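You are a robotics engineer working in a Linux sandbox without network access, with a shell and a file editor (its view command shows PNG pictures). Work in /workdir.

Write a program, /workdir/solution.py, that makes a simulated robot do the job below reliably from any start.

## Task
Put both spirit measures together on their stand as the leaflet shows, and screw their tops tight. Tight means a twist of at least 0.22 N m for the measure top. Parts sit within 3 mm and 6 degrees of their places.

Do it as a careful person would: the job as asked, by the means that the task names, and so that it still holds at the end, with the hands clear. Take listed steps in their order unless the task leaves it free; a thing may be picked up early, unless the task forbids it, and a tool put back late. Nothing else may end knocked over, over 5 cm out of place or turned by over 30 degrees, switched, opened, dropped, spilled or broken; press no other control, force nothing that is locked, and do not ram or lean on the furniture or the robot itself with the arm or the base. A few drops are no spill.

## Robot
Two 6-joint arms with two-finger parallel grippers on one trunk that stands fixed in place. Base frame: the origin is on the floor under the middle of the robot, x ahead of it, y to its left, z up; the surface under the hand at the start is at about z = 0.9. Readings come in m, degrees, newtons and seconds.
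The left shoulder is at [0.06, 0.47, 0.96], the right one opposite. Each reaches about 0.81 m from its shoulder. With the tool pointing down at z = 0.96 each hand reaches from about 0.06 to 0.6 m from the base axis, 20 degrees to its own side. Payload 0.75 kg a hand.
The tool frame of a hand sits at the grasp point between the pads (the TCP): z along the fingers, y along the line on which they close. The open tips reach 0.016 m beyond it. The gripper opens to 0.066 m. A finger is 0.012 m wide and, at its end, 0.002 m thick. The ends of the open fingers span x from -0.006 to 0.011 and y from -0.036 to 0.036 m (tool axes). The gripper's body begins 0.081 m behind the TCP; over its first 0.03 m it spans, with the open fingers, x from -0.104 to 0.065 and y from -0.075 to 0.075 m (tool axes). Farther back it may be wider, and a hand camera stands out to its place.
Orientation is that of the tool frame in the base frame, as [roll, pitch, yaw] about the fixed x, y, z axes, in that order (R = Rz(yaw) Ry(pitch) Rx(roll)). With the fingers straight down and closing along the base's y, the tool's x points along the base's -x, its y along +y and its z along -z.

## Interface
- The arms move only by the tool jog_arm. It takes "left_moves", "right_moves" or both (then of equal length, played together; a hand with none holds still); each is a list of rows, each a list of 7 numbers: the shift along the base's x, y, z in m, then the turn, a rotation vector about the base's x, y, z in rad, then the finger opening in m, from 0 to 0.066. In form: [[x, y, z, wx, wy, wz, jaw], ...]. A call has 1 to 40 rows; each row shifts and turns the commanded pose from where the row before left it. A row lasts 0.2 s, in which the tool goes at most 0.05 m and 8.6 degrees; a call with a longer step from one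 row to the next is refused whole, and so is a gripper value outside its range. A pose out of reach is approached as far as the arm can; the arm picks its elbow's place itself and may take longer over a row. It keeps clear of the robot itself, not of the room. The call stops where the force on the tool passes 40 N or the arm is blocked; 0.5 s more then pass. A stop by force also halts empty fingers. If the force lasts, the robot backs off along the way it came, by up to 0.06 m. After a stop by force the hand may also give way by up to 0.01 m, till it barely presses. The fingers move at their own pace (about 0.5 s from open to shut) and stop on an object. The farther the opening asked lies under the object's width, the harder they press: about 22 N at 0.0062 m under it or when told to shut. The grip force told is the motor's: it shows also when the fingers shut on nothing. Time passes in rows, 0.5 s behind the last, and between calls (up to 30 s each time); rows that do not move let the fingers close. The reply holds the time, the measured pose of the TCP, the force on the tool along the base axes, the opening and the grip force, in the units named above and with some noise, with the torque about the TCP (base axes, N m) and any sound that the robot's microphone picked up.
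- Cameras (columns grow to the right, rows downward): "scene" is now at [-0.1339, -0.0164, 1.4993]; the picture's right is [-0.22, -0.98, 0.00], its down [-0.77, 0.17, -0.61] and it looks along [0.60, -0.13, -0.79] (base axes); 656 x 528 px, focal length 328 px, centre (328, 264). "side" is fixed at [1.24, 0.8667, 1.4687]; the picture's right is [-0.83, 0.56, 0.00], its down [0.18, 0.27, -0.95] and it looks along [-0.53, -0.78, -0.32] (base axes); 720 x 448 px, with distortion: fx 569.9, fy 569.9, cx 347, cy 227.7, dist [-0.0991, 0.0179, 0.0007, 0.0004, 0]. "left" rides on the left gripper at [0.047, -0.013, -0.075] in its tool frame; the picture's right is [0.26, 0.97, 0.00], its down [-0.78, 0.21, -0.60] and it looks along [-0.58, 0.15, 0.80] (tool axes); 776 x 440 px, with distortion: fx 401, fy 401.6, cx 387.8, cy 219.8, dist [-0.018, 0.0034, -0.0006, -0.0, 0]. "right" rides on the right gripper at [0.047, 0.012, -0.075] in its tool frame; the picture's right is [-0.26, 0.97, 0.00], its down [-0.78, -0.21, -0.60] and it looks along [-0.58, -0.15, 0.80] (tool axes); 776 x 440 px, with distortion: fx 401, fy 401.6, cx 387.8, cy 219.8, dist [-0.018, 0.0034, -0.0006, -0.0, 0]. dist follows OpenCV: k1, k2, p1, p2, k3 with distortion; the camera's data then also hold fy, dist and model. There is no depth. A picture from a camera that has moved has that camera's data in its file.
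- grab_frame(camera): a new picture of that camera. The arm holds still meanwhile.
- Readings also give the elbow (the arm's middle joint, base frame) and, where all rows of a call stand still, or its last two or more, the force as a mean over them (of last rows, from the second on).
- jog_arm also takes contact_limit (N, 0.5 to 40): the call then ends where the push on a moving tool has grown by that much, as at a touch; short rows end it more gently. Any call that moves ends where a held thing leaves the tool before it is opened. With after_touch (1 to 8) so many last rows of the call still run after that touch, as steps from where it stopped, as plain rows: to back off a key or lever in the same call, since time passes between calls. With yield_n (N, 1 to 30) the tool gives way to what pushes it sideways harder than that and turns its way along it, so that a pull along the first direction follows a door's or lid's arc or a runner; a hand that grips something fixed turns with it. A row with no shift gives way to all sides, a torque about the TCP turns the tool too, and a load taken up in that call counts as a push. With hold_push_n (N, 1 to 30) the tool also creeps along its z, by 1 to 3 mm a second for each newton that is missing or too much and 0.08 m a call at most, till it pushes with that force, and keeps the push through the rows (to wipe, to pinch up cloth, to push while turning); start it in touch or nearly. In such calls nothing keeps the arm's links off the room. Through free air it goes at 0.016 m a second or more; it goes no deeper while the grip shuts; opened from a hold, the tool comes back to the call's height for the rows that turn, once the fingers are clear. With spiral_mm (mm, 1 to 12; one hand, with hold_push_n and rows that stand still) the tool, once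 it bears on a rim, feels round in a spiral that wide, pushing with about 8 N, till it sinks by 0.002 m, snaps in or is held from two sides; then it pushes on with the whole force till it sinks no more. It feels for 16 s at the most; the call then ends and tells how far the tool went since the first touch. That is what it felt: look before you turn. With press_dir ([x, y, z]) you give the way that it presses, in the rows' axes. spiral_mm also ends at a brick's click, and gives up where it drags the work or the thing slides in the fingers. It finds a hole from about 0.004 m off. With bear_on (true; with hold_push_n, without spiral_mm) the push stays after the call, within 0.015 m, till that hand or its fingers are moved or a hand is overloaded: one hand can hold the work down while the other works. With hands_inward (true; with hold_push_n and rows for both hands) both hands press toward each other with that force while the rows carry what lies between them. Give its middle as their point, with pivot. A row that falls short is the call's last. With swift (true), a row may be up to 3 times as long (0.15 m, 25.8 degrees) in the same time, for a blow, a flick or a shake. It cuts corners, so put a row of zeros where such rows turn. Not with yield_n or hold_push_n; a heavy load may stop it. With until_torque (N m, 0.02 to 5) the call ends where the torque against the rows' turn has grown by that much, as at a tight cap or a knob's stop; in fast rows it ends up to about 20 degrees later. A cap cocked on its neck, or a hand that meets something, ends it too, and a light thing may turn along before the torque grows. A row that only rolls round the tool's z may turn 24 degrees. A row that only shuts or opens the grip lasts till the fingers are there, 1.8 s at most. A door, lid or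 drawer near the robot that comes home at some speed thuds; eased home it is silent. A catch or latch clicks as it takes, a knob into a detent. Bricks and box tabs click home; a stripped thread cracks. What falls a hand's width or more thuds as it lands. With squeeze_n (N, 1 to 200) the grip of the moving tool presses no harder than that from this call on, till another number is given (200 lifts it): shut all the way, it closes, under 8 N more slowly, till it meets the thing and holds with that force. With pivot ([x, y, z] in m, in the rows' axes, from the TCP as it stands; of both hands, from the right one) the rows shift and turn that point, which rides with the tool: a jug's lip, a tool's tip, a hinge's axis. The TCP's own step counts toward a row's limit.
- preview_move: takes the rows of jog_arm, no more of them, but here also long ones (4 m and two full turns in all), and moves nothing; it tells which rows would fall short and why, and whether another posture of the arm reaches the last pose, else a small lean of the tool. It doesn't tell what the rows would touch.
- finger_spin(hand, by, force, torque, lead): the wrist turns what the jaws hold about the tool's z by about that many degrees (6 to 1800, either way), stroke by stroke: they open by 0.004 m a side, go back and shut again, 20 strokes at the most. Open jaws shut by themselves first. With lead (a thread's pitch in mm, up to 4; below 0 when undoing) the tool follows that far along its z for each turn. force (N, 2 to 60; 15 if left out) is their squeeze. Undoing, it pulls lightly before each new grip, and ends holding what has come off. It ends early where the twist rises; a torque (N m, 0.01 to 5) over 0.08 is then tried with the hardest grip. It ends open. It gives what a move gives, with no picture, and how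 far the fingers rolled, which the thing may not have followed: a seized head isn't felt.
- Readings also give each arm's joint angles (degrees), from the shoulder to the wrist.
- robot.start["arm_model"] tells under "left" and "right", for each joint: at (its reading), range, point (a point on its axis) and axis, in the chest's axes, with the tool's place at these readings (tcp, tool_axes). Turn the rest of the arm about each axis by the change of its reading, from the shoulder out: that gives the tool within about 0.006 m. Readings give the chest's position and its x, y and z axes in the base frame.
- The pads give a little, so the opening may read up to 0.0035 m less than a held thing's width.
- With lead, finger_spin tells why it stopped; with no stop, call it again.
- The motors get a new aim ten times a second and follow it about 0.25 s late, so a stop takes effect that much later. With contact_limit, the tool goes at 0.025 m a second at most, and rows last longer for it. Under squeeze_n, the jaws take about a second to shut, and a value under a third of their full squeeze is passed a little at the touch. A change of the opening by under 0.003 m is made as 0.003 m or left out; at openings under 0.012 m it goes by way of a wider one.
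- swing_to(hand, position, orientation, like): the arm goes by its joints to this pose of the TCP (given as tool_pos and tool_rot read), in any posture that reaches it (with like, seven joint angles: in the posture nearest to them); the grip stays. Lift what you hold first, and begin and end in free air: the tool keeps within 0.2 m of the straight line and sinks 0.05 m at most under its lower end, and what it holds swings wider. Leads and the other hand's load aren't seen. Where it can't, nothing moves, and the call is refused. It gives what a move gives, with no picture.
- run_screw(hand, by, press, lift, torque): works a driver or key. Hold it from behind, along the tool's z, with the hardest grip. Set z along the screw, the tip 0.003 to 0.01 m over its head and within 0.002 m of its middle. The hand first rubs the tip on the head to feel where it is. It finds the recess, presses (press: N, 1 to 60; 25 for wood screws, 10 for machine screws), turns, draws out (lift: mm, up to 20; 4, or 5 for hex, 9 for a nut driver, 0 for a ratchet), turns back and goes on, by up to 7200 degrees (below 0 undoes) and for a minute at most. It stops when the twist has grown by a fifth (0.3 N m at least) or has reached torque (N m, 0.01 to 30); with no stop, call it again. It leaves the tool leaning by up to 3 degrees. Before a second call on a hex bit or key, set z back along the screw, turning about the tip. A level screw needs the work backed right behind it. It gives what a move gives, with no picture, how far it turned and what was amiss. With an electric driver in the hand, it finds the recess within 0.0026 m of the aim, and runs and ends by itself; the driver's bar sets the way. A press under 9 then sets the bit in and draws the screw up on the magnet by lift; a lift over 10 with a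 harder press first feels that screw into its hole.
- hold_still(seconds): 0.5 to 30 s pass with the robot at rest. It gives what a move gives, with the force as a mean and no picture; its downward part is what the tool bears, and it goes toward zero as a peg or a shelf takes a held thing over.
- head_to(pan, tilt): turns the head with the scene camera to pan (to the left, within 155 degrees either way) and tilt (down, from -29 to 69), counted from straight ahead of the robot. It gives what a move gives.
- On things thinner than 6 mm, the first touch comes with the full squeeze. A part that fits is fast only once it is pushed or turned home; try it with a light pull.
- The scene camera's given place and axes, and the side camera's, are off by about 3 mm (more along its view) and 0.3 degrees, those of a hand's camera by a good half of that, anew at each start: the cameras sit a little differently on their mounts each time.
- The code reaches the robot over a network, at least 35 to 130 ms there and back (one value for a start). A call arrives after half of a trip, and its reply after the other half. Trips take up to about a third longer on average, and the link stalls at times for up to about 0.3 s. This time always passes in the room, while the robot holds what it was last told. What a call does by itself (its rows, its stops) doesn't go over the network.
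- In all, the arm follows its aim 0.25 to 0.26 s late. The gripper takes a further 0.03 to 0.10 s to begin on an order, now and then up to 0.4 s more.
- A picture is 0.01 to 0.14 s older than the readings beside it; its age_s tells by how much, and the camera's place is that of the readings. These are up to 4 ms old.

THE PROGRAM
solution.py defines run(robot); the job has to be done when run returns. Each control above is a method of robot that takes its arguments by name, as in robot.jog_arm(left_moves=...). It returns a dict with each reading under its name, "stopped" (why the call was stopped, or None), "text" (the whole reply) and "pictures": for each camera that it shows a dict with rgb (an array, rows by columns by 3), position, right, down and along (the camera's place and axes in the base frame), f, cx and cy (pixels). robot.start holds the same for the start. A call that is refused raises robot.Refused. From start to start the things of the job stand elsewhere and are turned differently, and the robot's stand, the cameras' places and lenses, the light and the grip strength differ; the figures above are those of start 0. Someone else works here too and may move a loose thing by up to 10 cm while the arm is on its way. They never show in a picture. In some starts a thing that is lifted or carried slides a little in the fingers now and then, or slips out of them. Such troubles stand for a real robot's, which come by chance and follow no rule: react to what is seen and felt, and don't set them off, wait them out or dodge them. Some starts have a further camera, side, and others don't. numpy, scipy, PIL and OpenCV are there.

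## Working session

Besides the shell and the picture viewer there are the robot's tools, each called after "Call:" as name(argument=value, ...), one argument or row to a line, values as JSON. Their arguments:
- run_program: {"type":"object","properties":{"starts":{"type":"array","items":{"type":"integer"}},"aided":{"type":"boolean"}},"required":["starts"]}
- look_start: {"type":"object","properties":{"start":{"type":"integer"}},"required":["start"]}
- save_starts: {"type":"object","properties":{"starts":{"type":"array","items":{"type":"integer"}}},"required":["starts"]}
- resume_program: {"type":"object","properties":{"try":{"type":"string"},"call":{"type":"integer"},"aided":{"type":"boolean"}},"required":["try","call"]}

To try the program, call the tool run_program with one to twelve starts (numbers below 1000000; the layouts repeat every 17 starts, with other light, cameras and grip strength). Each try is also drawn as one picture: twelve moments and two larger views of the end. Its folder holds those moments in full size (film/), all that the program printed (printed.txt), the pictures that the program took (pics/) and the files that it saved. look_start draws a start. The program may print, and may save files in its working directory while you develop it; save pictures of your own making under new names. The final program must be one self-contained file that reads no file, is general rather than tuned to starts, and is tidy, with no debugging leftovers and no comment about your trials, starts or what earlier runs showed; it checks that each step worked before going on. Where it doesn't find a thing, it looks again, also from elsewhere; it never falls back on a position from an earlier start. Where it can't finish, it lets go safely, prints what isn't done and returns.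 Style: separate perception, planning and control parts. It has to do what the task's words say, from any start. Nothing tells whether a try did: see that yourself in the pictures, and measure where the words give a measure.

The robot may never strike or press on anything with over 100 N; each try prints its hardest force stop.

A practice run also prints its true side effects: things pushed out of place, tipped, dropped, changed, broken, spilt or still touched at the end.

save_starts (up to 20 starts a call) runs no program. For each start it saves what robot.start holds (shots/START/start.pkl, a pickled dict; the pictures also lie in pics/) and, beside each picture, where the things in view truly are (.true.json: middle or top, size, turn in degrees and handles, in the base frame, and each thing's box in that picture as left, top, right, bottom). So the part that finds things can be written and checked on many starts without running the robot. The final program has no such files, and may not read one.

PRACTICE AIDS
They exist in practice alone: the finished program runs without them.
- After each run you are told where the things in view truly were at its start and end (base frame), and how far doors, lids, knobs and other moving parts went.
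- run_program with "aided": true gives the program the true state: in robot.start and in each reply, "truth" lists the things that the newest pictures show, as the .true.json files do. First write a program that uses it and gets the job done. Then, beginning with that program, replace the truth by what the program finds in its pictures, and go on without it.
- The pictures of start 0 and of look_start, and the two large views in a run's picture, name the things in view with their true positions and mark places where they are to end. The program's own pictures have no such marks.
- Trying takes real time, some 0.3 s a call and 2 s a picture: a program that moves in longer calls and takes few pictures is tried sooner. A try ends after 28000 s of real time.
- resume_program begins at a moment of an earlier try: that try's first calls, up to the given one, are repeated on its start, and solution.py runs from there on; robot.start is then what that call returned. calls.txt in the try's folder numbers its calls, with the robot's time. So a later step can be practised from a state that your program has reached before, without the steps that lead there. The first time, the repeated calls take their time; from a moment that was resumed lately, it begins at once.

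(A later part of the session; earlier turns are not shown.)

Call:
run_program(
  starts=[204,205,206,207,208,209,210,211,212,213,214,215],
  aided=false,
)

```text
start 204: the program ran to its end; ended at 1315 s after 634 calls; force stops 0; side effects: none; picture: runs/048_start204/film.png
truly, at the start (base frame, m): measure stand middle [0.395, -0.03, 0.976], turned -90.0 degrees; push bar middle [0.273, -0.088, 0.906], turned 91.0 degrees; spring middle [0.292, 0.034, 0.909], turned -45.0 degrees; valve body middle [0.406, -0.276, 0.913], turned 10.0 degrees; seal ring middle [0.446, -0.445, 0.915], turned -83.0 degrees; plunger middle [0.331, -0.056, 0.91], turned -19.0 degrees; short chamber middle [0.373, 0.24, 0.921], turned -84.0 degrees; cork collar middle [0.421, -0.34, 0.91], turned 56.0 degrees; push bar middle [0.295, 0.147, 0.906], turned 103.0 degrees; spring middle [0.458, -0.049, 0.909], turned 164.0 degrees; valve body middle [0.299, -0.445, 0.913], turned 28.0 degrees; seal ring middle [0.455, -0.52, 0.915], turned -83.0 degrees; plunger middle [0.375, 0.136, 0.91], turned 156.0 degrees; tall chamber middle [0.318, -0.314, 0.934], turned -174.0 degrees; cork collar middle [0.373, -0.537, 0.91], turned 13.0 degrees; measure top middle [0.321, -0.196, 0.918], turned 18.0 degrees
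truly, at the end (base frame, m): measure stand middle [0.348, -0.138, 0.976], turned -104.0 degrees; push bar middle [0.335, -0.188, 0.928], turned 78.0 degrees; spring middle [0.361, -0.087, 0.943], turned -58.0 degrees; valve body middle [0.36, -0.087, 0.966], turned 41.0 degrees; seal ring middle [0.336, -0.187, 0.969], turned 43.0 degrees; plunger middle [0.361, -0.087, 0.989], turned -19.0 degrees; short chamber middle [0.359, -0.087, 0.993], turned -134.0 degrees; cork collar middle [0.36, -0.088, 1.037], turned 87.0 degrees; push bar middle [0.361, -0.087, 0.928], turned 74.0 degrees; spring middle [0.336, -0.188, 0.943], turned 116.0 degrees; valve body middle [0.335, -0.188, 0.966], turned 63.0 degrees; seal ring middle [0.36, -0.087, 0.969], turned 45.0 degrees; plunger middle [0.336, -0.188, 0.989], turned 117.0 degrees; tall chamber middle [0.335, -0.187, 1.006], turned -161.0 degrees; cork collar middle [0.335, -0.188, 1.063], turned 79.0 degrees; measure top middle [0.36, -0.087, 1.032], turned 4.0 degrees
Both measures are put together and their tops are tight.

start 205: the program ran to its end; ended at 1591 s after 777 calls; force stops 0; side effects: none; picture: runs/048_start205/film.png
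truly, at the start (base frame, m): measure stand middle [0.408, 0.075, 0.976], turned -93.0 degrees; push bar middle [0.471, -0.092, 0.906], turned 142.0 degrees; spring middle [0.324, 0.171, 0.909], turned 9.0 degrees; valve body middle [0.511, -0.578, 0.913], turned 144.0 degrees; seal ring middle [0.516, -0.387, 0.915], turned -88.0 degrees; plunger middle [0.5, 0.266, 0.91], turned 158.0 degrees; short chamber middle [0.493, 0.209, 0.921], turned -34.0 degrees; cork collar middle [0.386, -0.159, 0.91], turned 99.0 degrees; push bar middle [0.311, 0.064, 0.906], turned -72.0 degrees; spring middle [0.347, 0.317, 0.909], turned 36.0 degrees; valve body middle [0.336, -0.431, 0.913], turned -58.0 degrees; seal ring middle [0.519, -0.462, 0.915], turned -88.0 degrees; plunger middle [0.423, 0.347, 0.91], turned 165.0 degrees; tall chamber middle [0.415, -0.325, 0.934], turned -42.0 degrees; cork collar middle [0.383, -0.233, 0.91], turned 25.0 degrees; measure top middle [0.333, -0.351, 0.918], turned -49.0 degrees
truly, at the end (base frame, m): measure stand middle [0.375, -0.161, 0.976], turned -92.0 degrees; push bar middle [0.374, -0.213, 0.928], turned 90.0 degrees; spring middle [0.378, -0.11, 0.943], turned -30.0 degrees; valve body middle [0.374, -0.213, 0.966], turned -144.0 degrees; seal ring middle [0.377, -0.11, 0.969], turned -134.0 degrees; plunger middle [0.377, -0.11, 0.989], turned 119.0 degrees; short chamber middle [0.378, -0.11, 0.993], turned -78.0 degrees; cork collar middle [0.377, -0.109, 1.037], turned 48.0 degrees; push bar middle [0.377, -0.109, 0.928], turned -93.0 degrees; spring middle [0.374, -0.213, 0.943], turned -18.0 degrees; valve body middle [0.377, -0.11, 0.966], turned -25.0 degrees; seal ring middle [0.373, -0.214, 0.969], turned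 36.0 degrees; plunger middle [0.374, -0.213, 0.989], turned 105.0 degrees; tall chamber middle [0.374, -0.213, 1.006], turned -28.0 degrees; cork collar middle [0.374, -0.213, 1.063], turned 13.0 degrees; measure top middle [0.377, -0.109, 1.032], turned -45.0 degrees
Both measures are put together and their tops are tight.

start 206: the program ran to its end; ended at 1261 s after 610 calls; force stops 0; side effects: none; picture: runs/048_start206/film.png
truly, at the start (base frame, m): measure stand middle [0.395, -0.045, 0.976], turned -91.0 degrees; push bar middle [0.283, 0.136, 0.906], turned -87.0 degrees; spring middle [0.272, 0.224, 0.909], turned -25.0 degrees; valve body middle [0.289, -0.119, 0.913], turned 124.0 degrees; seal ring middle [0.392, -0.407, 0.915], turned -98.0 degrees; plunger middle [0.415, 0.317, 0.91], turned 98.0 degrees; short chamber middle [0.364, 0.113, 0.921], turned 38.0 degrees; cork collar middle [0.476, -0.492, 0.91], turned 11.0 degrees; push bar middle [0.346, 0.231, 0.906], turned 144.0 degrees; spring middle [0.31, 0.038, 0.909], turned -104.0 degrees; valve body middle [0.333, -0.215, 0.913], turned 150.0 degrees; seal ring middle [0.381, -0.482, 0.915], turned -98.0 degrees; plunger middle [0.415, 0.402, 0.91], turned 81.0 degrees; tall chamber middle [0.451, -0.306, 0.934], turned -97.0 degrees; cork collar middle [0.275, -0.239, 0.91], turned 97.0 degrees; measure top middle [0.297, -0.344, 0.918], turned 135.0 degrees
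truly, at the end (base frame, m): measure stand middle [0.398, -0.163, 0.976], turned -92.0 degrees; push bar middle [0.4, -0.111, 0.928], turned -93.0 degrees; spring middle [0.397, -0.215, 0.943], turned -59.0 degrees; valve body middle [0.4, -0.111, 0.966], turned 113.0 degrees; seal ring middle [0.4, -0.111, 0.969], turned -133.0 degrees; plunger middle [0.4, -0.111, 0.989], turned 43.0 degrees; short chamber middle [0.399, -0.111, 0.993], turned 6.0 degrees; cork collar middle [0.397, -0.215, 1.063], turned 51.0 degrees; push bar middle [0.397, -0.215, 0.928], turned -90.0 degrees; spring middle [0.4, -0.112, 0.943], turned -123.0 degrees; valve body middle [0.396, -0.215, 0.966], turned 147.0 degrees; seal ring middle [0.396, -0.215, 0.969], turned -144.0 degrees; plunger middle [0.396, -0.215, 0.989], turned 3.0 degrees; tall chamber middle [0.396, -0.216, 1.006], turned -83.0 degrees; cork collar middle [0.399, -0.111, 1.037], turned 96.0 degrees; measure top middle [0.399, -0.111, 1.032], turned 118.0 degrees
Both measures are put together and their tops are tight.

start 207: the program ran to its end; ended at 2131 s after 987 calls; force stops 0; side effects: none; picture: runs/048_start207/film.png
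truly, at the start (base frame, m): measure stand middle [0.56, 0.067, 0.976], turned -82.0 degrees; push bar middle [0.577, 0.421, 0.906], turned 13.0 degrees; spring middle [0.478, 0.063, 0.909], turned -160.0 degrees; valve body middle [0.636, -0.435, 0.913], turned -163.0 degrees; seal ring middle [0.537, -0.32, 0.915], turned -103.0 degrees; plunger middle [0.425, -0.079, 0.91], turned 97.0 degrees; short chamber middle [0.496, 0.212, 0.921], turned 78.0 degrees; cork collar middle [0.442, -0.167, 0.91], turned -172.0 degrees; push bar middle [0.428, 0.118, 0.906], turned -77.0 degrees; spring middle [0.479, 0.12, 0.909], turned 3.0 degrees; valve body middle [0.434, -0.23, 0.913], turned 3.0 degrees; seal ring middle [0.519, -0.393, 0.915], turned -103.0 degrees; plunger middle [0.523, 0.303, 0.91], turned -34.0 degrees; tall chamber middle [0.599, -0.174, 0.934], turned 106.0 degrees; cork collar middle [0.424, -0.371, 0.91], turned 165.0 degrees; measure top middle [0.492, -0.474, 0.918], turned -101.0 degrees
truly, at the end (base frame, m): measure stand middle [0.459, -0.236, 0.976], turned -108.0 degrees; push bar middle [0.443, -0.285, 0.928], turned 70.0 degrees; spring middle [0.439, -0.371, 0.909], turned 159.0 degrees; valve body middle [0.636, -0.435, 0.913], turned -163.0 degrees; seal ring middle [0.537, -0.32, 0.915], turned -103.0 degrees; plunger middle [0.525, -0.257, 0.91], turned 27.0 degrees; short chamber middle [0.496, 0.212, 0.921], turned 78.0 degrees; cork collar middle [0.416, -0.139, 0.91], turned 155.0 degrees; push bar middle [0.476, -0.186, 0.928], turned -66.0 degrees; spring middle [0.454, 0.147, 0.909], turned -1.0 degrees; valve body middle [0.556, -0.447, 0.913], turned -24.0 degrees; seal ring middle [0.519, -0.393, 0.915], turned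 -103.0 degrees; plunger middle [0.523, 0.303, 0.91], turned -34.0 degrees; tall chamber middle [0.599, -0.258, 0.934], turned 99.0 degrees; cork collar middle [0.459, -0.419, 0.91], turned 155.0 degrees; measure top middle [0.492, -0.474, 0.918], turned -101.0 degrees
Cannot finish: the push bar does not go onto the 25 ml rod
Not done: push bar on the 25 ml rod, spring on the 25 ml rod, spring on the 50 ml rod, valve body on the 25 ml rod, valve body on the 50 ml rod, seal ring on the 25 ml rod, seal ring on the 50 ml rod, plunger on the 25 ml rod, plunger on the 50 ml rod, short chamber on the 25 ml rod, tall chamber on the 50 ml rod, measure top on the 25 ml rod, measure top on the 50 ml rod, cork collar on the 25 ml rod, cork collar on the 50 ml rod

start 208: the program ran to its end; ended at 1314 s after 647 calls; force stops 0; side effects: none; picture: runs/048_start208/film.png
truly, at the start (base frame, m): measure stand middle [0.393, 0.022, 0.976], turned 101.0 degrees; push bar middle [0.29, -0.003, 0.906], turned 107.0 degrees; spring middle [0.303, 0.281, 0.909], turned 26.0 degrees; valve body middle [0.288, -0.38, 0.913], turned 178.0 degrees; seal ring middle [0.469, -0.411, 0.915], turned -76.0 degrees; plunger middle [0.267, 0.135, 0.91], turned -117.0 degrees; short chamber middle [0.385, 0.299, 0.921], turned 102.0 degrees; cork collar middle [0.352, -0.513, 0.91], turned 37.0 degrees; push bar middle [0.327, -0.261, 0.906], turned 132.0 degrees; spring middle [0.327, 0.225, 0.909], turned -14.0 degrees; valve body middle [0.438, -0.179, 0.913], turned 65.0 degrees; seal ring middle [0.486, -0.484, 0.915], turned -76.0 degrees; plunger middle [0.326, 0.165, 0.91], turned -125.0 degrees; tall chamber middle [0.357, -0.15, 0.934], turned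 163.0 degrees; cork collar middle [0.251, -0.483, 0.91], turned 35.0 degrees; measure top middle [0.499, -0.572, 0.918], turned -51.0 degrees
truly, at the end (base frame, m): measure stand middle [0.342, -0.154, 0.976], turned 87.0 degrees; push bar middle [0.345, -0.103, 0.928], turned 87.0 degrees; spring middle [0.345, -0.103, 0.943], turned -45.0 degrees; valve body middle [0.345, -0.103, 0.966], turned -152.0 degrees; seal ring middle [0.345, -0.103, 0.969], turned 51.0 degrees; plunger middle [0.34, -0.206, 0.989], turned -145.0 degrees; short chamber middle [0.339, -0.205, 0.993], turned 39.0 degrees; cork collar middle [0.345, -0.102, 1.063], turned 87.0 degrees; push bar middle [0.34, -0.206, 0.928], turned -93.0 degrees; spring middle [0.339, -0.206, 0.943], turned -63.0 degrees; valve body middle [0.339, -0.206, 0.966], turned 70.0 degrees; seal ring middle [0.34, -0.205, 0.969], turned 40.0 degrees; plunger middle [0.345, -0.102, 0.989], turned -152.0 degrees; tall chamber middle [0.344, -0.102, 1.006], turned 154.0 degrees; cork collar middle [0.34, -0.206, 1.037], turned 80.0 degrees; measure top middle [0.345, -0.102, 1.058], turned 14.0 degrees
Both measures are put together and their tops are tight.

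start 209: the program ran to its end; ended at 1341 s after 634 calls; force stops 0; side effects: none; picture: runs/048_start209/film.png
truly, at the start (base frame, m): measure stand middle [0.459, -0.036, 0.976], turned -95.0 degrees; push bar middle [0.351, 0.01, 0.906], turned -100.0 degrees; spring middle [0.43, 0.219, 0.909], turned -159.0 degrees; valve body middle [0.444, -0.32, 0.913], turned -130.0 degrees; seal ring middle [0.437, -0.394, 0.915], turned -107.0 degrees; plunger middle [0.34, 0.262, 0.91], turned -130.0 degrees; short chamber middle [0.349, 0.142, 0.921], turned -89.0 degrees; cork collar middle [0.482, -0.541, 0.91], turned 32.0 degrees; push bar middle [0.363, -0.19, 0.906], turned 83.0 degrees; spring middle [0.343, -0.058, 0.909], turned -2.0 degrees; valve body middle [0.519, -0.479, 0.913], turned -104.0 degrees; seal ring middle [0.415, -0.466, 0.915], turned -107.0 degrees; plunger middle [0.497, 0.289, 0.91], turned 98.0 degrees; tall chamber middle [0.33, -0.37, 0.934], turned 10.0 degrees; cork collar middle [0.436, -0.595, 0.91], turned -31.0 degrees; measure top middle [0.48, -0.213, 0.918], turned 116.0 degrees
truly, at the end (base frame, m): measure stand middle [0.401, -0.182, 0.976], turned -100.0 degrees; push bar middle [0.41, -0.13, 0.928], turned -103.0 degrees; spring middle [0.392, -0.233, 0.943], turned 147.0 degrees; valve body middle [0.411, -0.131, 0.966], turned -108.0 degrees; seal ring middle [0.411, -0.131, 0.969], turned -134.0 degrees; plunger middle [0.411, -0.131, 0.989], turned -171.0 degrees; short chamber middle [0.411, -0.13, 0.993], turned -114.0 degrees; cork collar middle [0.41, -0.131, 1.037], turned 84.0 degrees; push bar middle [0.392, -0.233, 0.928], turned -99.0 degrees; spring middle [0.411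, -0.13, 0.943], turned -15.0 degrees; valve body middle [0.392, -0.233, 0.966], turned -72.0 degrees; seal ring middle [0.392, -0.233, 0.969], turned -144.0 degrees; plunger middle [0.392, -0.233, 0.989], turned 36.0 degrees; tall chamber middle [0.392, -0.233, 1.006], turned 26.0 degrees; cork collar middle [0.392, -0.233, 1.063], turned 33.0 degrees; measure top middle [0.41, -0.131, 1.032], turned 133.0 degrees
Both measures are put together and their tops are tight.

start 210: the program ran to its end; ended at 1418 s after 667 calls; force stops 0; side effects: none; picture: runs/048_start210/film.png
truly, at the start (base frame, m): measure stand middle [0.387, 0.065, 0.976], turned -86.0 degrees; push bar middle [0.273, 0.044, 0.906], turned 67.0 degrees; spring middle [0.337, 0.279, 0.909], turned 91.0 degrees; valve body middle [0.455, -0.525, 0.913], turned 45.0 degrees; seal ring middle [0.409, -0.351, 0.915], turned -96.0 degrees; plunger middle [0.349, -0.068, 0.91], turned 1.0 degrees; short chamber middle [0.29, 0.256, 0.921], turned 81.0 degrees; cork collar middle [0.271, -0.526, 0.91], turned 22.0 degrees; push bar middle [0.426, 0.216, 0.906], turned -38.0 degrees; spring middle [0.304, 0.174, 0.909], turned 97.0 degrees; valve body middle [0.325, -0.297, 0.913], turned 76.0 degrees; seal ring middle [0.402, -0.426, 0.915], turned -96.0 degrees; plunger middle [0.449, 0.303, 0.91], turned 14.0 degrees; tall chamber middle [0.277, -0.056, 0.934], turned -116.0 degrees; cork collar middle [0.269, -0.293, 0.91], turned -72.0 degrees; measure top middle [0.355, -0.503, 0.918], turned -93.0 degrees
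truly, at the end (base frame, m): measure stand middle [0.358, -0.146, 0.976], turned -89.0 degrees; push bar middle [0.357, -0.094, 0.928], turned 91.0 degrees; spring middle [0.36, -0.198, 0.943], turned 79.0 degrees; valve body middle [0.359, -0.198, 0.966], turned 97.0 degrees; seal ring middle [0.358, -0.095, 0.969], turned -138.0 degrees; plunger middle [0.357, -0.095, 0.989], turned 2.0 degrees; short chamber middle [0.358, -0.095, 0.993], turned 40.0 degrees; cork collar middle [0.359, -0.198, 1.063], turned 78.0 degrees; push bar middle [0.36, -0.198, 0.928], turned -88.0 degrees; spring middle [0.356, -0.095, 0.943], turned 70.0 degrees; valve body middle [0.357, -0.095, 0.966], turned 90.0 degrees; seal ring middle [0.359, -0.198, 0.969], turned -137.0 degrees; plunger middle [0.359, -0.198, 0.989], turned 11.0 degrees; tall chamber middle [0.36, -0.198, 1.006], turned -121.0 degrees; cork collar middle [0.357, -0.094, 1.037], turned -56.0 degrees; measure top middle [0.359, -0.198, 1.058], turned -59.0 degrees
Both measures are put together and their tops are tight.

start 211: the program ran to its end; ended at 1336 s after 600 calls; force stops 0; side effects: none; picture: runs/048_start211/film.png
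truly, at the start (base frame, m): measure stand middle [0.407, -0.019, 0.976], turned -91.0 degrees; push bar middle [0.387, 0.135, 0.906], turned -166.0 degrees; spring middle [0.448, 0.189, 0.909], turned 46.0 degrees; valve body middle [0.382, -0.418, 0.913], turned -172.0 degrees; seal ring middle [0.473, -0.437, 0.915], turned -83.0 degrees; plunger middle [0.279, 0.325, 0.91], turned 152.0 degrees; short chamber middle [0.392, 0.355, 0.921], turned 40.0 degrees; cork collar middle [0.284, -0.354, 0.91], turned 48.0 degrees; push bar middle [0.309, -0.08, 0.906], turned -43.0 degrees; spring middle [0.314, 0.182, 0.909], turned 78.0 degrees; valve body middle [0.403, -0.218, 0.913], turned 13.0 degrees; seal ring middle [0.482, -0.511, 0.915], turned -83.0 degrees; plunger middle [0.386, 0.238, 0.91], turned -18.0 degrees; tall chamber middle [0.286, -0.556, 0.934], turned 17.0 degrees; cork collar middle [0.277, -0.442, 0.91], turned -160.0 degrees; measure top middle [0.435, -0.302, 0.918], turned -129.0 degrees
truly, at the end (base frame, m): measure stand middle [0.339, -0.136, 0.976], turned -102.0 degrees; push bar middle [0.329, -0.187, 0.928], turned -101.0 degrees; spring middle [0.328, -0.187, 0.943], turned 55.0 degrees; valve body middle [0.35, -0.086, 0.966], turned -127.0 degrees; seal ring middle [0.329, -0.187, 0.969], turned 46.0 degrees; plunger middle [0.328, -0.187, 0.989], turned 161.0 degrees; short chamber middle [0.35, -0.086, 0.993], turned -4.0 degrees; cork collar middle [0.35, -0.085, 1.037], turned 74.0 degrees; push bar middle [0.35, -0.085, 0.928], turned -103.0 degrees; spring middle [0.35, -0.085, 0.943], turned 65.0 degrees; valve body middle [0.328, -0.187, 0.966], turned 40.0 degrees; seal ring middle [0.35, -0.086, 0.969],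 turned 53.0 degrees; plunger middle [0.35, -0.085, 0.989], turned -45.0 degrees; tall chamber middle [0.329, -0.187, 1.006], turned 84.0 degrees; cork collar middle [0.328, -0.187, 1.063], turned -122.0 degrees; measure top middle [0.35, -0.085, 1.032], turned -49.0 degrees
Both measures are put together and their tops are tight.

start 212: the program ran to its end; ended at 1365 s after 632 calls; force stops 0; side effects: none; picture: runs/048_start212/film.png
truly, at the start (base frame, m): measure stand middle [0.421, -0.023, 0.976], turned 93.0 degrees; push bar middle [0.309, 0.153, 0.906], turned -86.0 degrees; spring middle [0.34, 0.081, 0.909], turned 93.0 degrees; valve body middle [0.433, -0.282, 0.913], turned 5.0 degrees; seal ring middle [0.45, -0.46, 0.915], turned -104.0 degrees; plunger middle [0.418, 0.172, 0.91], turned 26.0 degrees; short chamber middle [0.312, 0.296, 0.921], turned 152.0 degrees; cork collar middle [0.457, -0.358, 0.91], turned 167.0 degrees; push bar middle [0.33, -0.01, 0.906], turned 125.0 degrees; spring middle [0.362, 0.151, 0.909], turned 37.0 degrees; valve body middle [0.282, -0.591, 0.913], turned -17.0 degrees; seal ring middle [0.433, -0.533, 0.915], turned -104.0 degrees; plunger middle [0.398, -0.175, 0.91], turned 51.0 degrees; tall chamber middle [0.471, -0.609, 0.934], turned 5.0 degrees; cork collar middle [0.346, -0.176, 0.91], turned 177.0 degrees; measure top middle [0.305, -0.288, 0.918], turned 70.0 degrees
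truly, at the end (base frame, m): measure stand middle [0.414, -0.224, 0.976], turned 92.0 degrees; push bar middle [0.413, -0.172, 0.928], turned -89.0 degrees; spring middle [0.416, -0.277, 0.943], turned 64.0 degrees; valve body middle [0.416, -0.277, 0.966], turned 7.0 degrees; seal ring middle [0.417, -0.277, 0.969], turned -151.0 degrees; plunger middle [0.413, -0.173, 0.989], turned -14.0 degrees; short chamber middle [0.416, -0.276, 0.993], turned 96.0 degrees; cork collar middle [0.413, -0.172, 1.063], turned 148.0 degrees; push bar middle [0.416, -0.276, 0.928], turned 92.0 degrees; spring middle [0.413, -0.173, 0.943], turned -6.0 degrees; valve body middle [0.413, -0.172, 0.966], turned 51.0 degrees; seal ring middle [0.413, -0.173, 0.969], turned -139.0 degrees; plunger middle [0.417, -0.276, 0.989], turned 38.0 degrees; tall chamber middle [0.413, -0.173, 1.006], turned 79.0 degrees; cork collar middle [0.417, -0.276, 1.037], turned 170.0 degrees; measure top middle [0.416, -0.276, 1.032], turned 45.0 degrees
Both measures are put together and their tops are tight.

start 213: the program ran to its end; ended at 1397 s after 671 calls; force stops 0; side effects: none; picture: runs/048_start213/film.png
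truly, at the start (base frame, m): measure stand middle [0.383, 0.025, 0.976], turned -97.0 degrees; push bar middle [0.287, 0.024, 0.906], turned -69.0 degrees; spring middle [0.389, 0.223, 0.909], turned 119.0 degrees; valve body middle [0.361, -0.375, 0.913], turned -96.0 degrees; seal ring middle [0.451, -0.419, 0.915], turned -85.0 degrees; plunger middle [0.405, 0.366, 0.91], turned -78.0 degrees; short chamber middle [0.33, 0.203, 0.921], turned -126.0 degrees; cork collar middle [0.442, -0.604, 0.91], turned -88.0 degrees; push bar middle [0.439, -0.156, 0.906], turned 85.0 degrees; spring middle [0.395, 0.308, 0.909], turned -84.0 degrees; valve body middle [0.282, -0.417, 0.913], turned -1.0 degrees; seal ring middle [0.458, -0.494, 0.915], turned -85.0 degrees; plunger middle [0.455, -0.009, 0.91], turned 179.0 degrees; tall chamber middle [0.314, -0.142, 0.934], turned 142.0 degrees; cork collar middle [0.392, -0.17, 0.91], turned -90.0 degrees; measure top middle [0.313, -0.215, 0.918], turned 74.0 degrees
truly, at the end (base frame, m): measure stand middle [0.39, -0.177, 0.976], turned -79.0 degrees; push bar middle [0.38, -0.125, 0.928], turned -80.0 degrees; spring middle [0.38, -0.126, 0.943], turned 120.0 degrees; valve body middle [0.38, -0.125, 0.966], turned -67.0 degrees; seal ring middle [0.4, -0.228, 0.969], turned -145.0 degrees; plunger middle [0.4, -0.228, 0.989], turned 146.0 degrees; short chamber middle [0.381, -0.125, 0.993], turned -144.0 degrees; cork collar middle [0.4, -0.228, 1.063], turned -35.0 degrees; push bar middle [0.401, -0.228, 0.928], turned 103.0 degrees; spring middle [0.4, -0.228, 0.943], turned -86.0 degrees; valve body middle [0.4, -0.228, 0.966], turned 22.0 degrees; seal ring middle [0.38, -0.125, 0.969], turned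 51.0 degrees; plunger middle [0.38, -0.126, 0.989], turned 175.0 degrees; tall chamber middle [0.4, -0.228, 1.006], turned 129.0 degrees; cork collar middle [0.38, -0.125, 1.037], turned -63.0 degrees; measure top middle [0.4, -0.228, 1.058], turned 5.0 degrees
Both measures are put together and their tops are tight.

start 214: the program ran to its end; ended at 1305 s after 603 calls; force stops 0; side effects: none; picture: runs/048_start214/film.png
truly, at the start (base frame, m): measure stand middle [0.355, 0.031, 0.976], turned -77.0 degrees; push bar middle [0.482, 0.294, 0.906], turned -99.0 degrees; spring middle [0.264, 0.234, 0.909], turned -69.0 degrees; valve body middle [0.423, -0.299, 0.913], turned 5.0 degrees; seal ring middle [0.459, -0.436, 0.915], turned -112.0 degrees; plunger middle [0.27, 0.003, 0.91], turned 173.0 degrees; short chamber middle [0.442, 0.19, 0.921], turned -86.0 degrees; cork collar middle [0.417, -0.133, 0.91], turned 179.0 degrees; push bar middle [0.453, -0.218, 0.906], turned -120.0 degrees; spring middle [0.441, 0.087, 0.909], turned -126.0 degrees; valve body middle [0.368, -0.201, 0.913], turned 142.0 degrees; seal ring middle [0.431, -0.506, 0.915], turned -112.0 degrees; plunger middle [0.447, 0.004, 0.91], turned -166.0 degrees; tall chamber middle [0.432, -0.361, 0.934], turned -100.0 degrees; cork collar middle [0.29, -0.277, 0.91], turned 74.0 degrees; measure top middle [0.323, -0.44, 0.918], turned -114.0 degrees
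truly, at the end (base frame, m): measure stand middle [0.323, -0.122, 0.976], turned -93.0 degrees; push bar middle [0.326, -0.07, 0.928], turned -94.0 degrees; spring middle [0.322, -0.173, 0.943], turned -97.0 degrees; valve body middle [0.321, -0.173, 0.966], turned -23.0 degrees; seal ring middle [0.326, -0.07, 0.969], turned -129.0 degrees; plunger middle [0.326, -0.07, 0.989], turned -160.0 degrees; short chamber middle [0.327, -0.07, 0.993], turned -116.0 degrees; cork collar middle [0.321, -0.174, 1.063], turned -168.0 degrees; push bar middle [0.321, -0.173, 0.928], turned -90.0 degrees; spring middle [0.327, -0.069, 0.943], turned -139.0 degrees; valve body middle [0.326, -0.07, 0.966], turned 159.0 degrees; seal ring middle [0.321, -0.173, 0.969], turned -133.0 degrees; plunger middle [0.321, -0.173, 0.989], turned -170.0 degrees; tall chamber middle [0.321, -0.174, 1.006], turned -69.0 degrees; cork collar middle [0.326, -0.07, 1.037], turned 92.0 degrees; measure top middle [0.326, -0.07, 1.032], turned -20.0 degrees
Both measures are put together and their tops are tight.

start 215: the program ran to its end; ended at 1276 s after 631 calls; force stops 0; side effects: none; picture: runs/048_start215/film.png
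truly, at the start (base frame, m): measure stand middle [0.458, -0.013, 0.976], turned -90.0 degrees; push bar middle [0.312, -0.203, 0.906], turned -72.0 degrees; spring middle [0.362, 0.177, 0.909], turned -21.0 degrees; valve body middle [0.39, -0.296, 0.913], turned 150.0 degrees; seal ring middle [0.516, -0.458, 0.915], turned -107.0 degrees; plunger middle [0.32, 0.025, 0.91], turned -49.0 degrees; short chamber middle [0.418, 0.168, 0.921], turned 91.0 degrees; cork collar middle [0.344, -0.386, 0.91], turned -113.0 degrees; push bar middle [0.304, -0.061, 0.906], turned -127.0 degrees; spring middle [0.368, -0.114, 0.909], turned 135.0 degrees; valve body middle [0.418, -0.594, 0.913], turned -130.0 degrees; seal ring middle [0.495, -0.529, 0.915], turned -107.0 degrees; plunger middle [0.405, 0.283, 0.91], turned -117.0 degrees; tall chamber middle [0.473, -0.358, 0.934], turned -1.0 degrees; cork collar middle [0.55, -0.595, 0.91], turned 110.0 degrees; measure top middle [0.467, -0.202, 0.918], turned -151.0 degrees
truly, at the end (base frame, m): measure stand middle [0.477, -0.258, 0.976], turned -86.0 degrees; push bar middle [0.481, -0.31, 0.928], turned -85.0 degrees; spring middle [0.481, -0.31, 0.943], turned -64.0 degrees; valve body middle [0.474, -0.205, 0.966], turned 152.0 degrees; seal ring middle [0.474, -0.205, 0.969], turned -149.0 degrees; plunger middle [0.474, -0.205, 0.989], turned -79.0 degrees; short chamber middle [0.474, -0.205, 0.993], turned 37.0 degrees; cork collar middle [0.474, -0.206, 1.037], turned -97.0 degrees; push bar middle [0.474, -0.205, 0.928], turned -88.0 degrees; spring middle [0.475, -0.205, 0.943], turned 99.0 degrees; valve body middle [0.481, -0.309, 0.966], turned -88.0 degrees; seal ring middle [0.48, -0.309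, 0.969], turned -160.0 degrees; plunger middle [0.481, -0.309, 0.989], turned 169.0 degrees; tall chamber middle [0.48, -0.31, 1.006], turned 3.0 degrees; cork collar middle [0.48, -0.309, 1.063], turned 162.0 degrees; measure top middle [0.48, -0.309, 1.058], turned 165.0 degrees
Both measures are put together and their tops are tight.
```

```bash
cd /workdir && cmp solution.py runs/048_start215/solution.py && echo same && python - <<'EOF'
import glob,cv2,numpy as np
P=sorted(p for p in glob.glob('runs/048_start207/pics/*.png') if '/000_' not in p)
ims=[]
for p in P[-36::4]:
    im=cv2.resize(cv2.imread(p),(520,295));cv2.putText(im,p.split('/')[-1],(5,22),0,.7,(0,255,255),2);ims.append(im)
cv2.imwrite('view/m2.png',np.vstack([np.hstack(ims[i:i+3]) for i in range(0,9,3)]))
EOF
```

```text
same
```

View /workdir/view/m2.png

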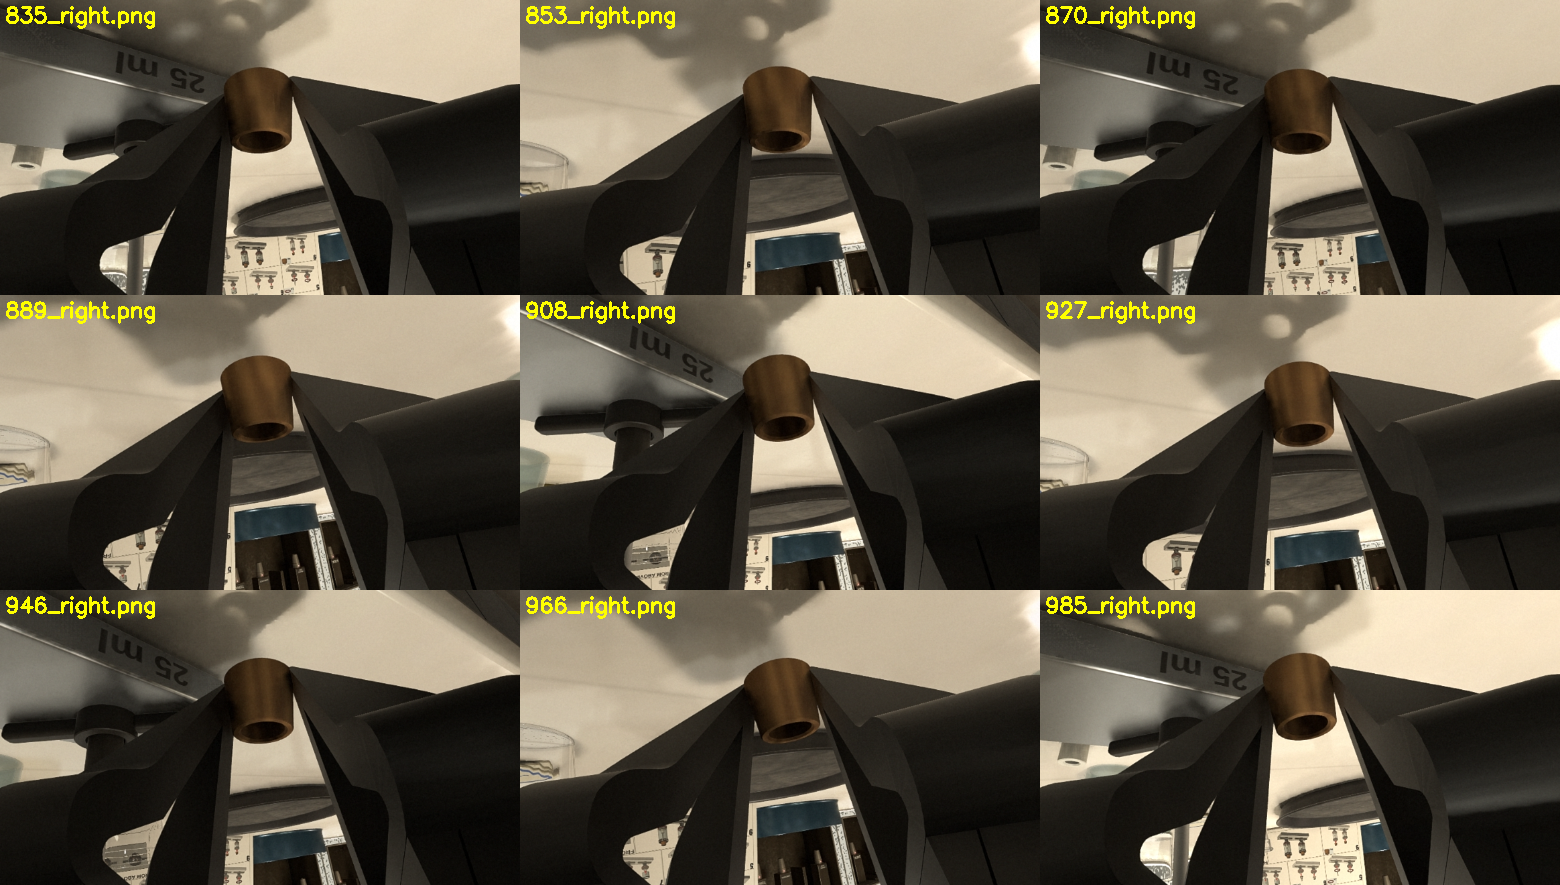

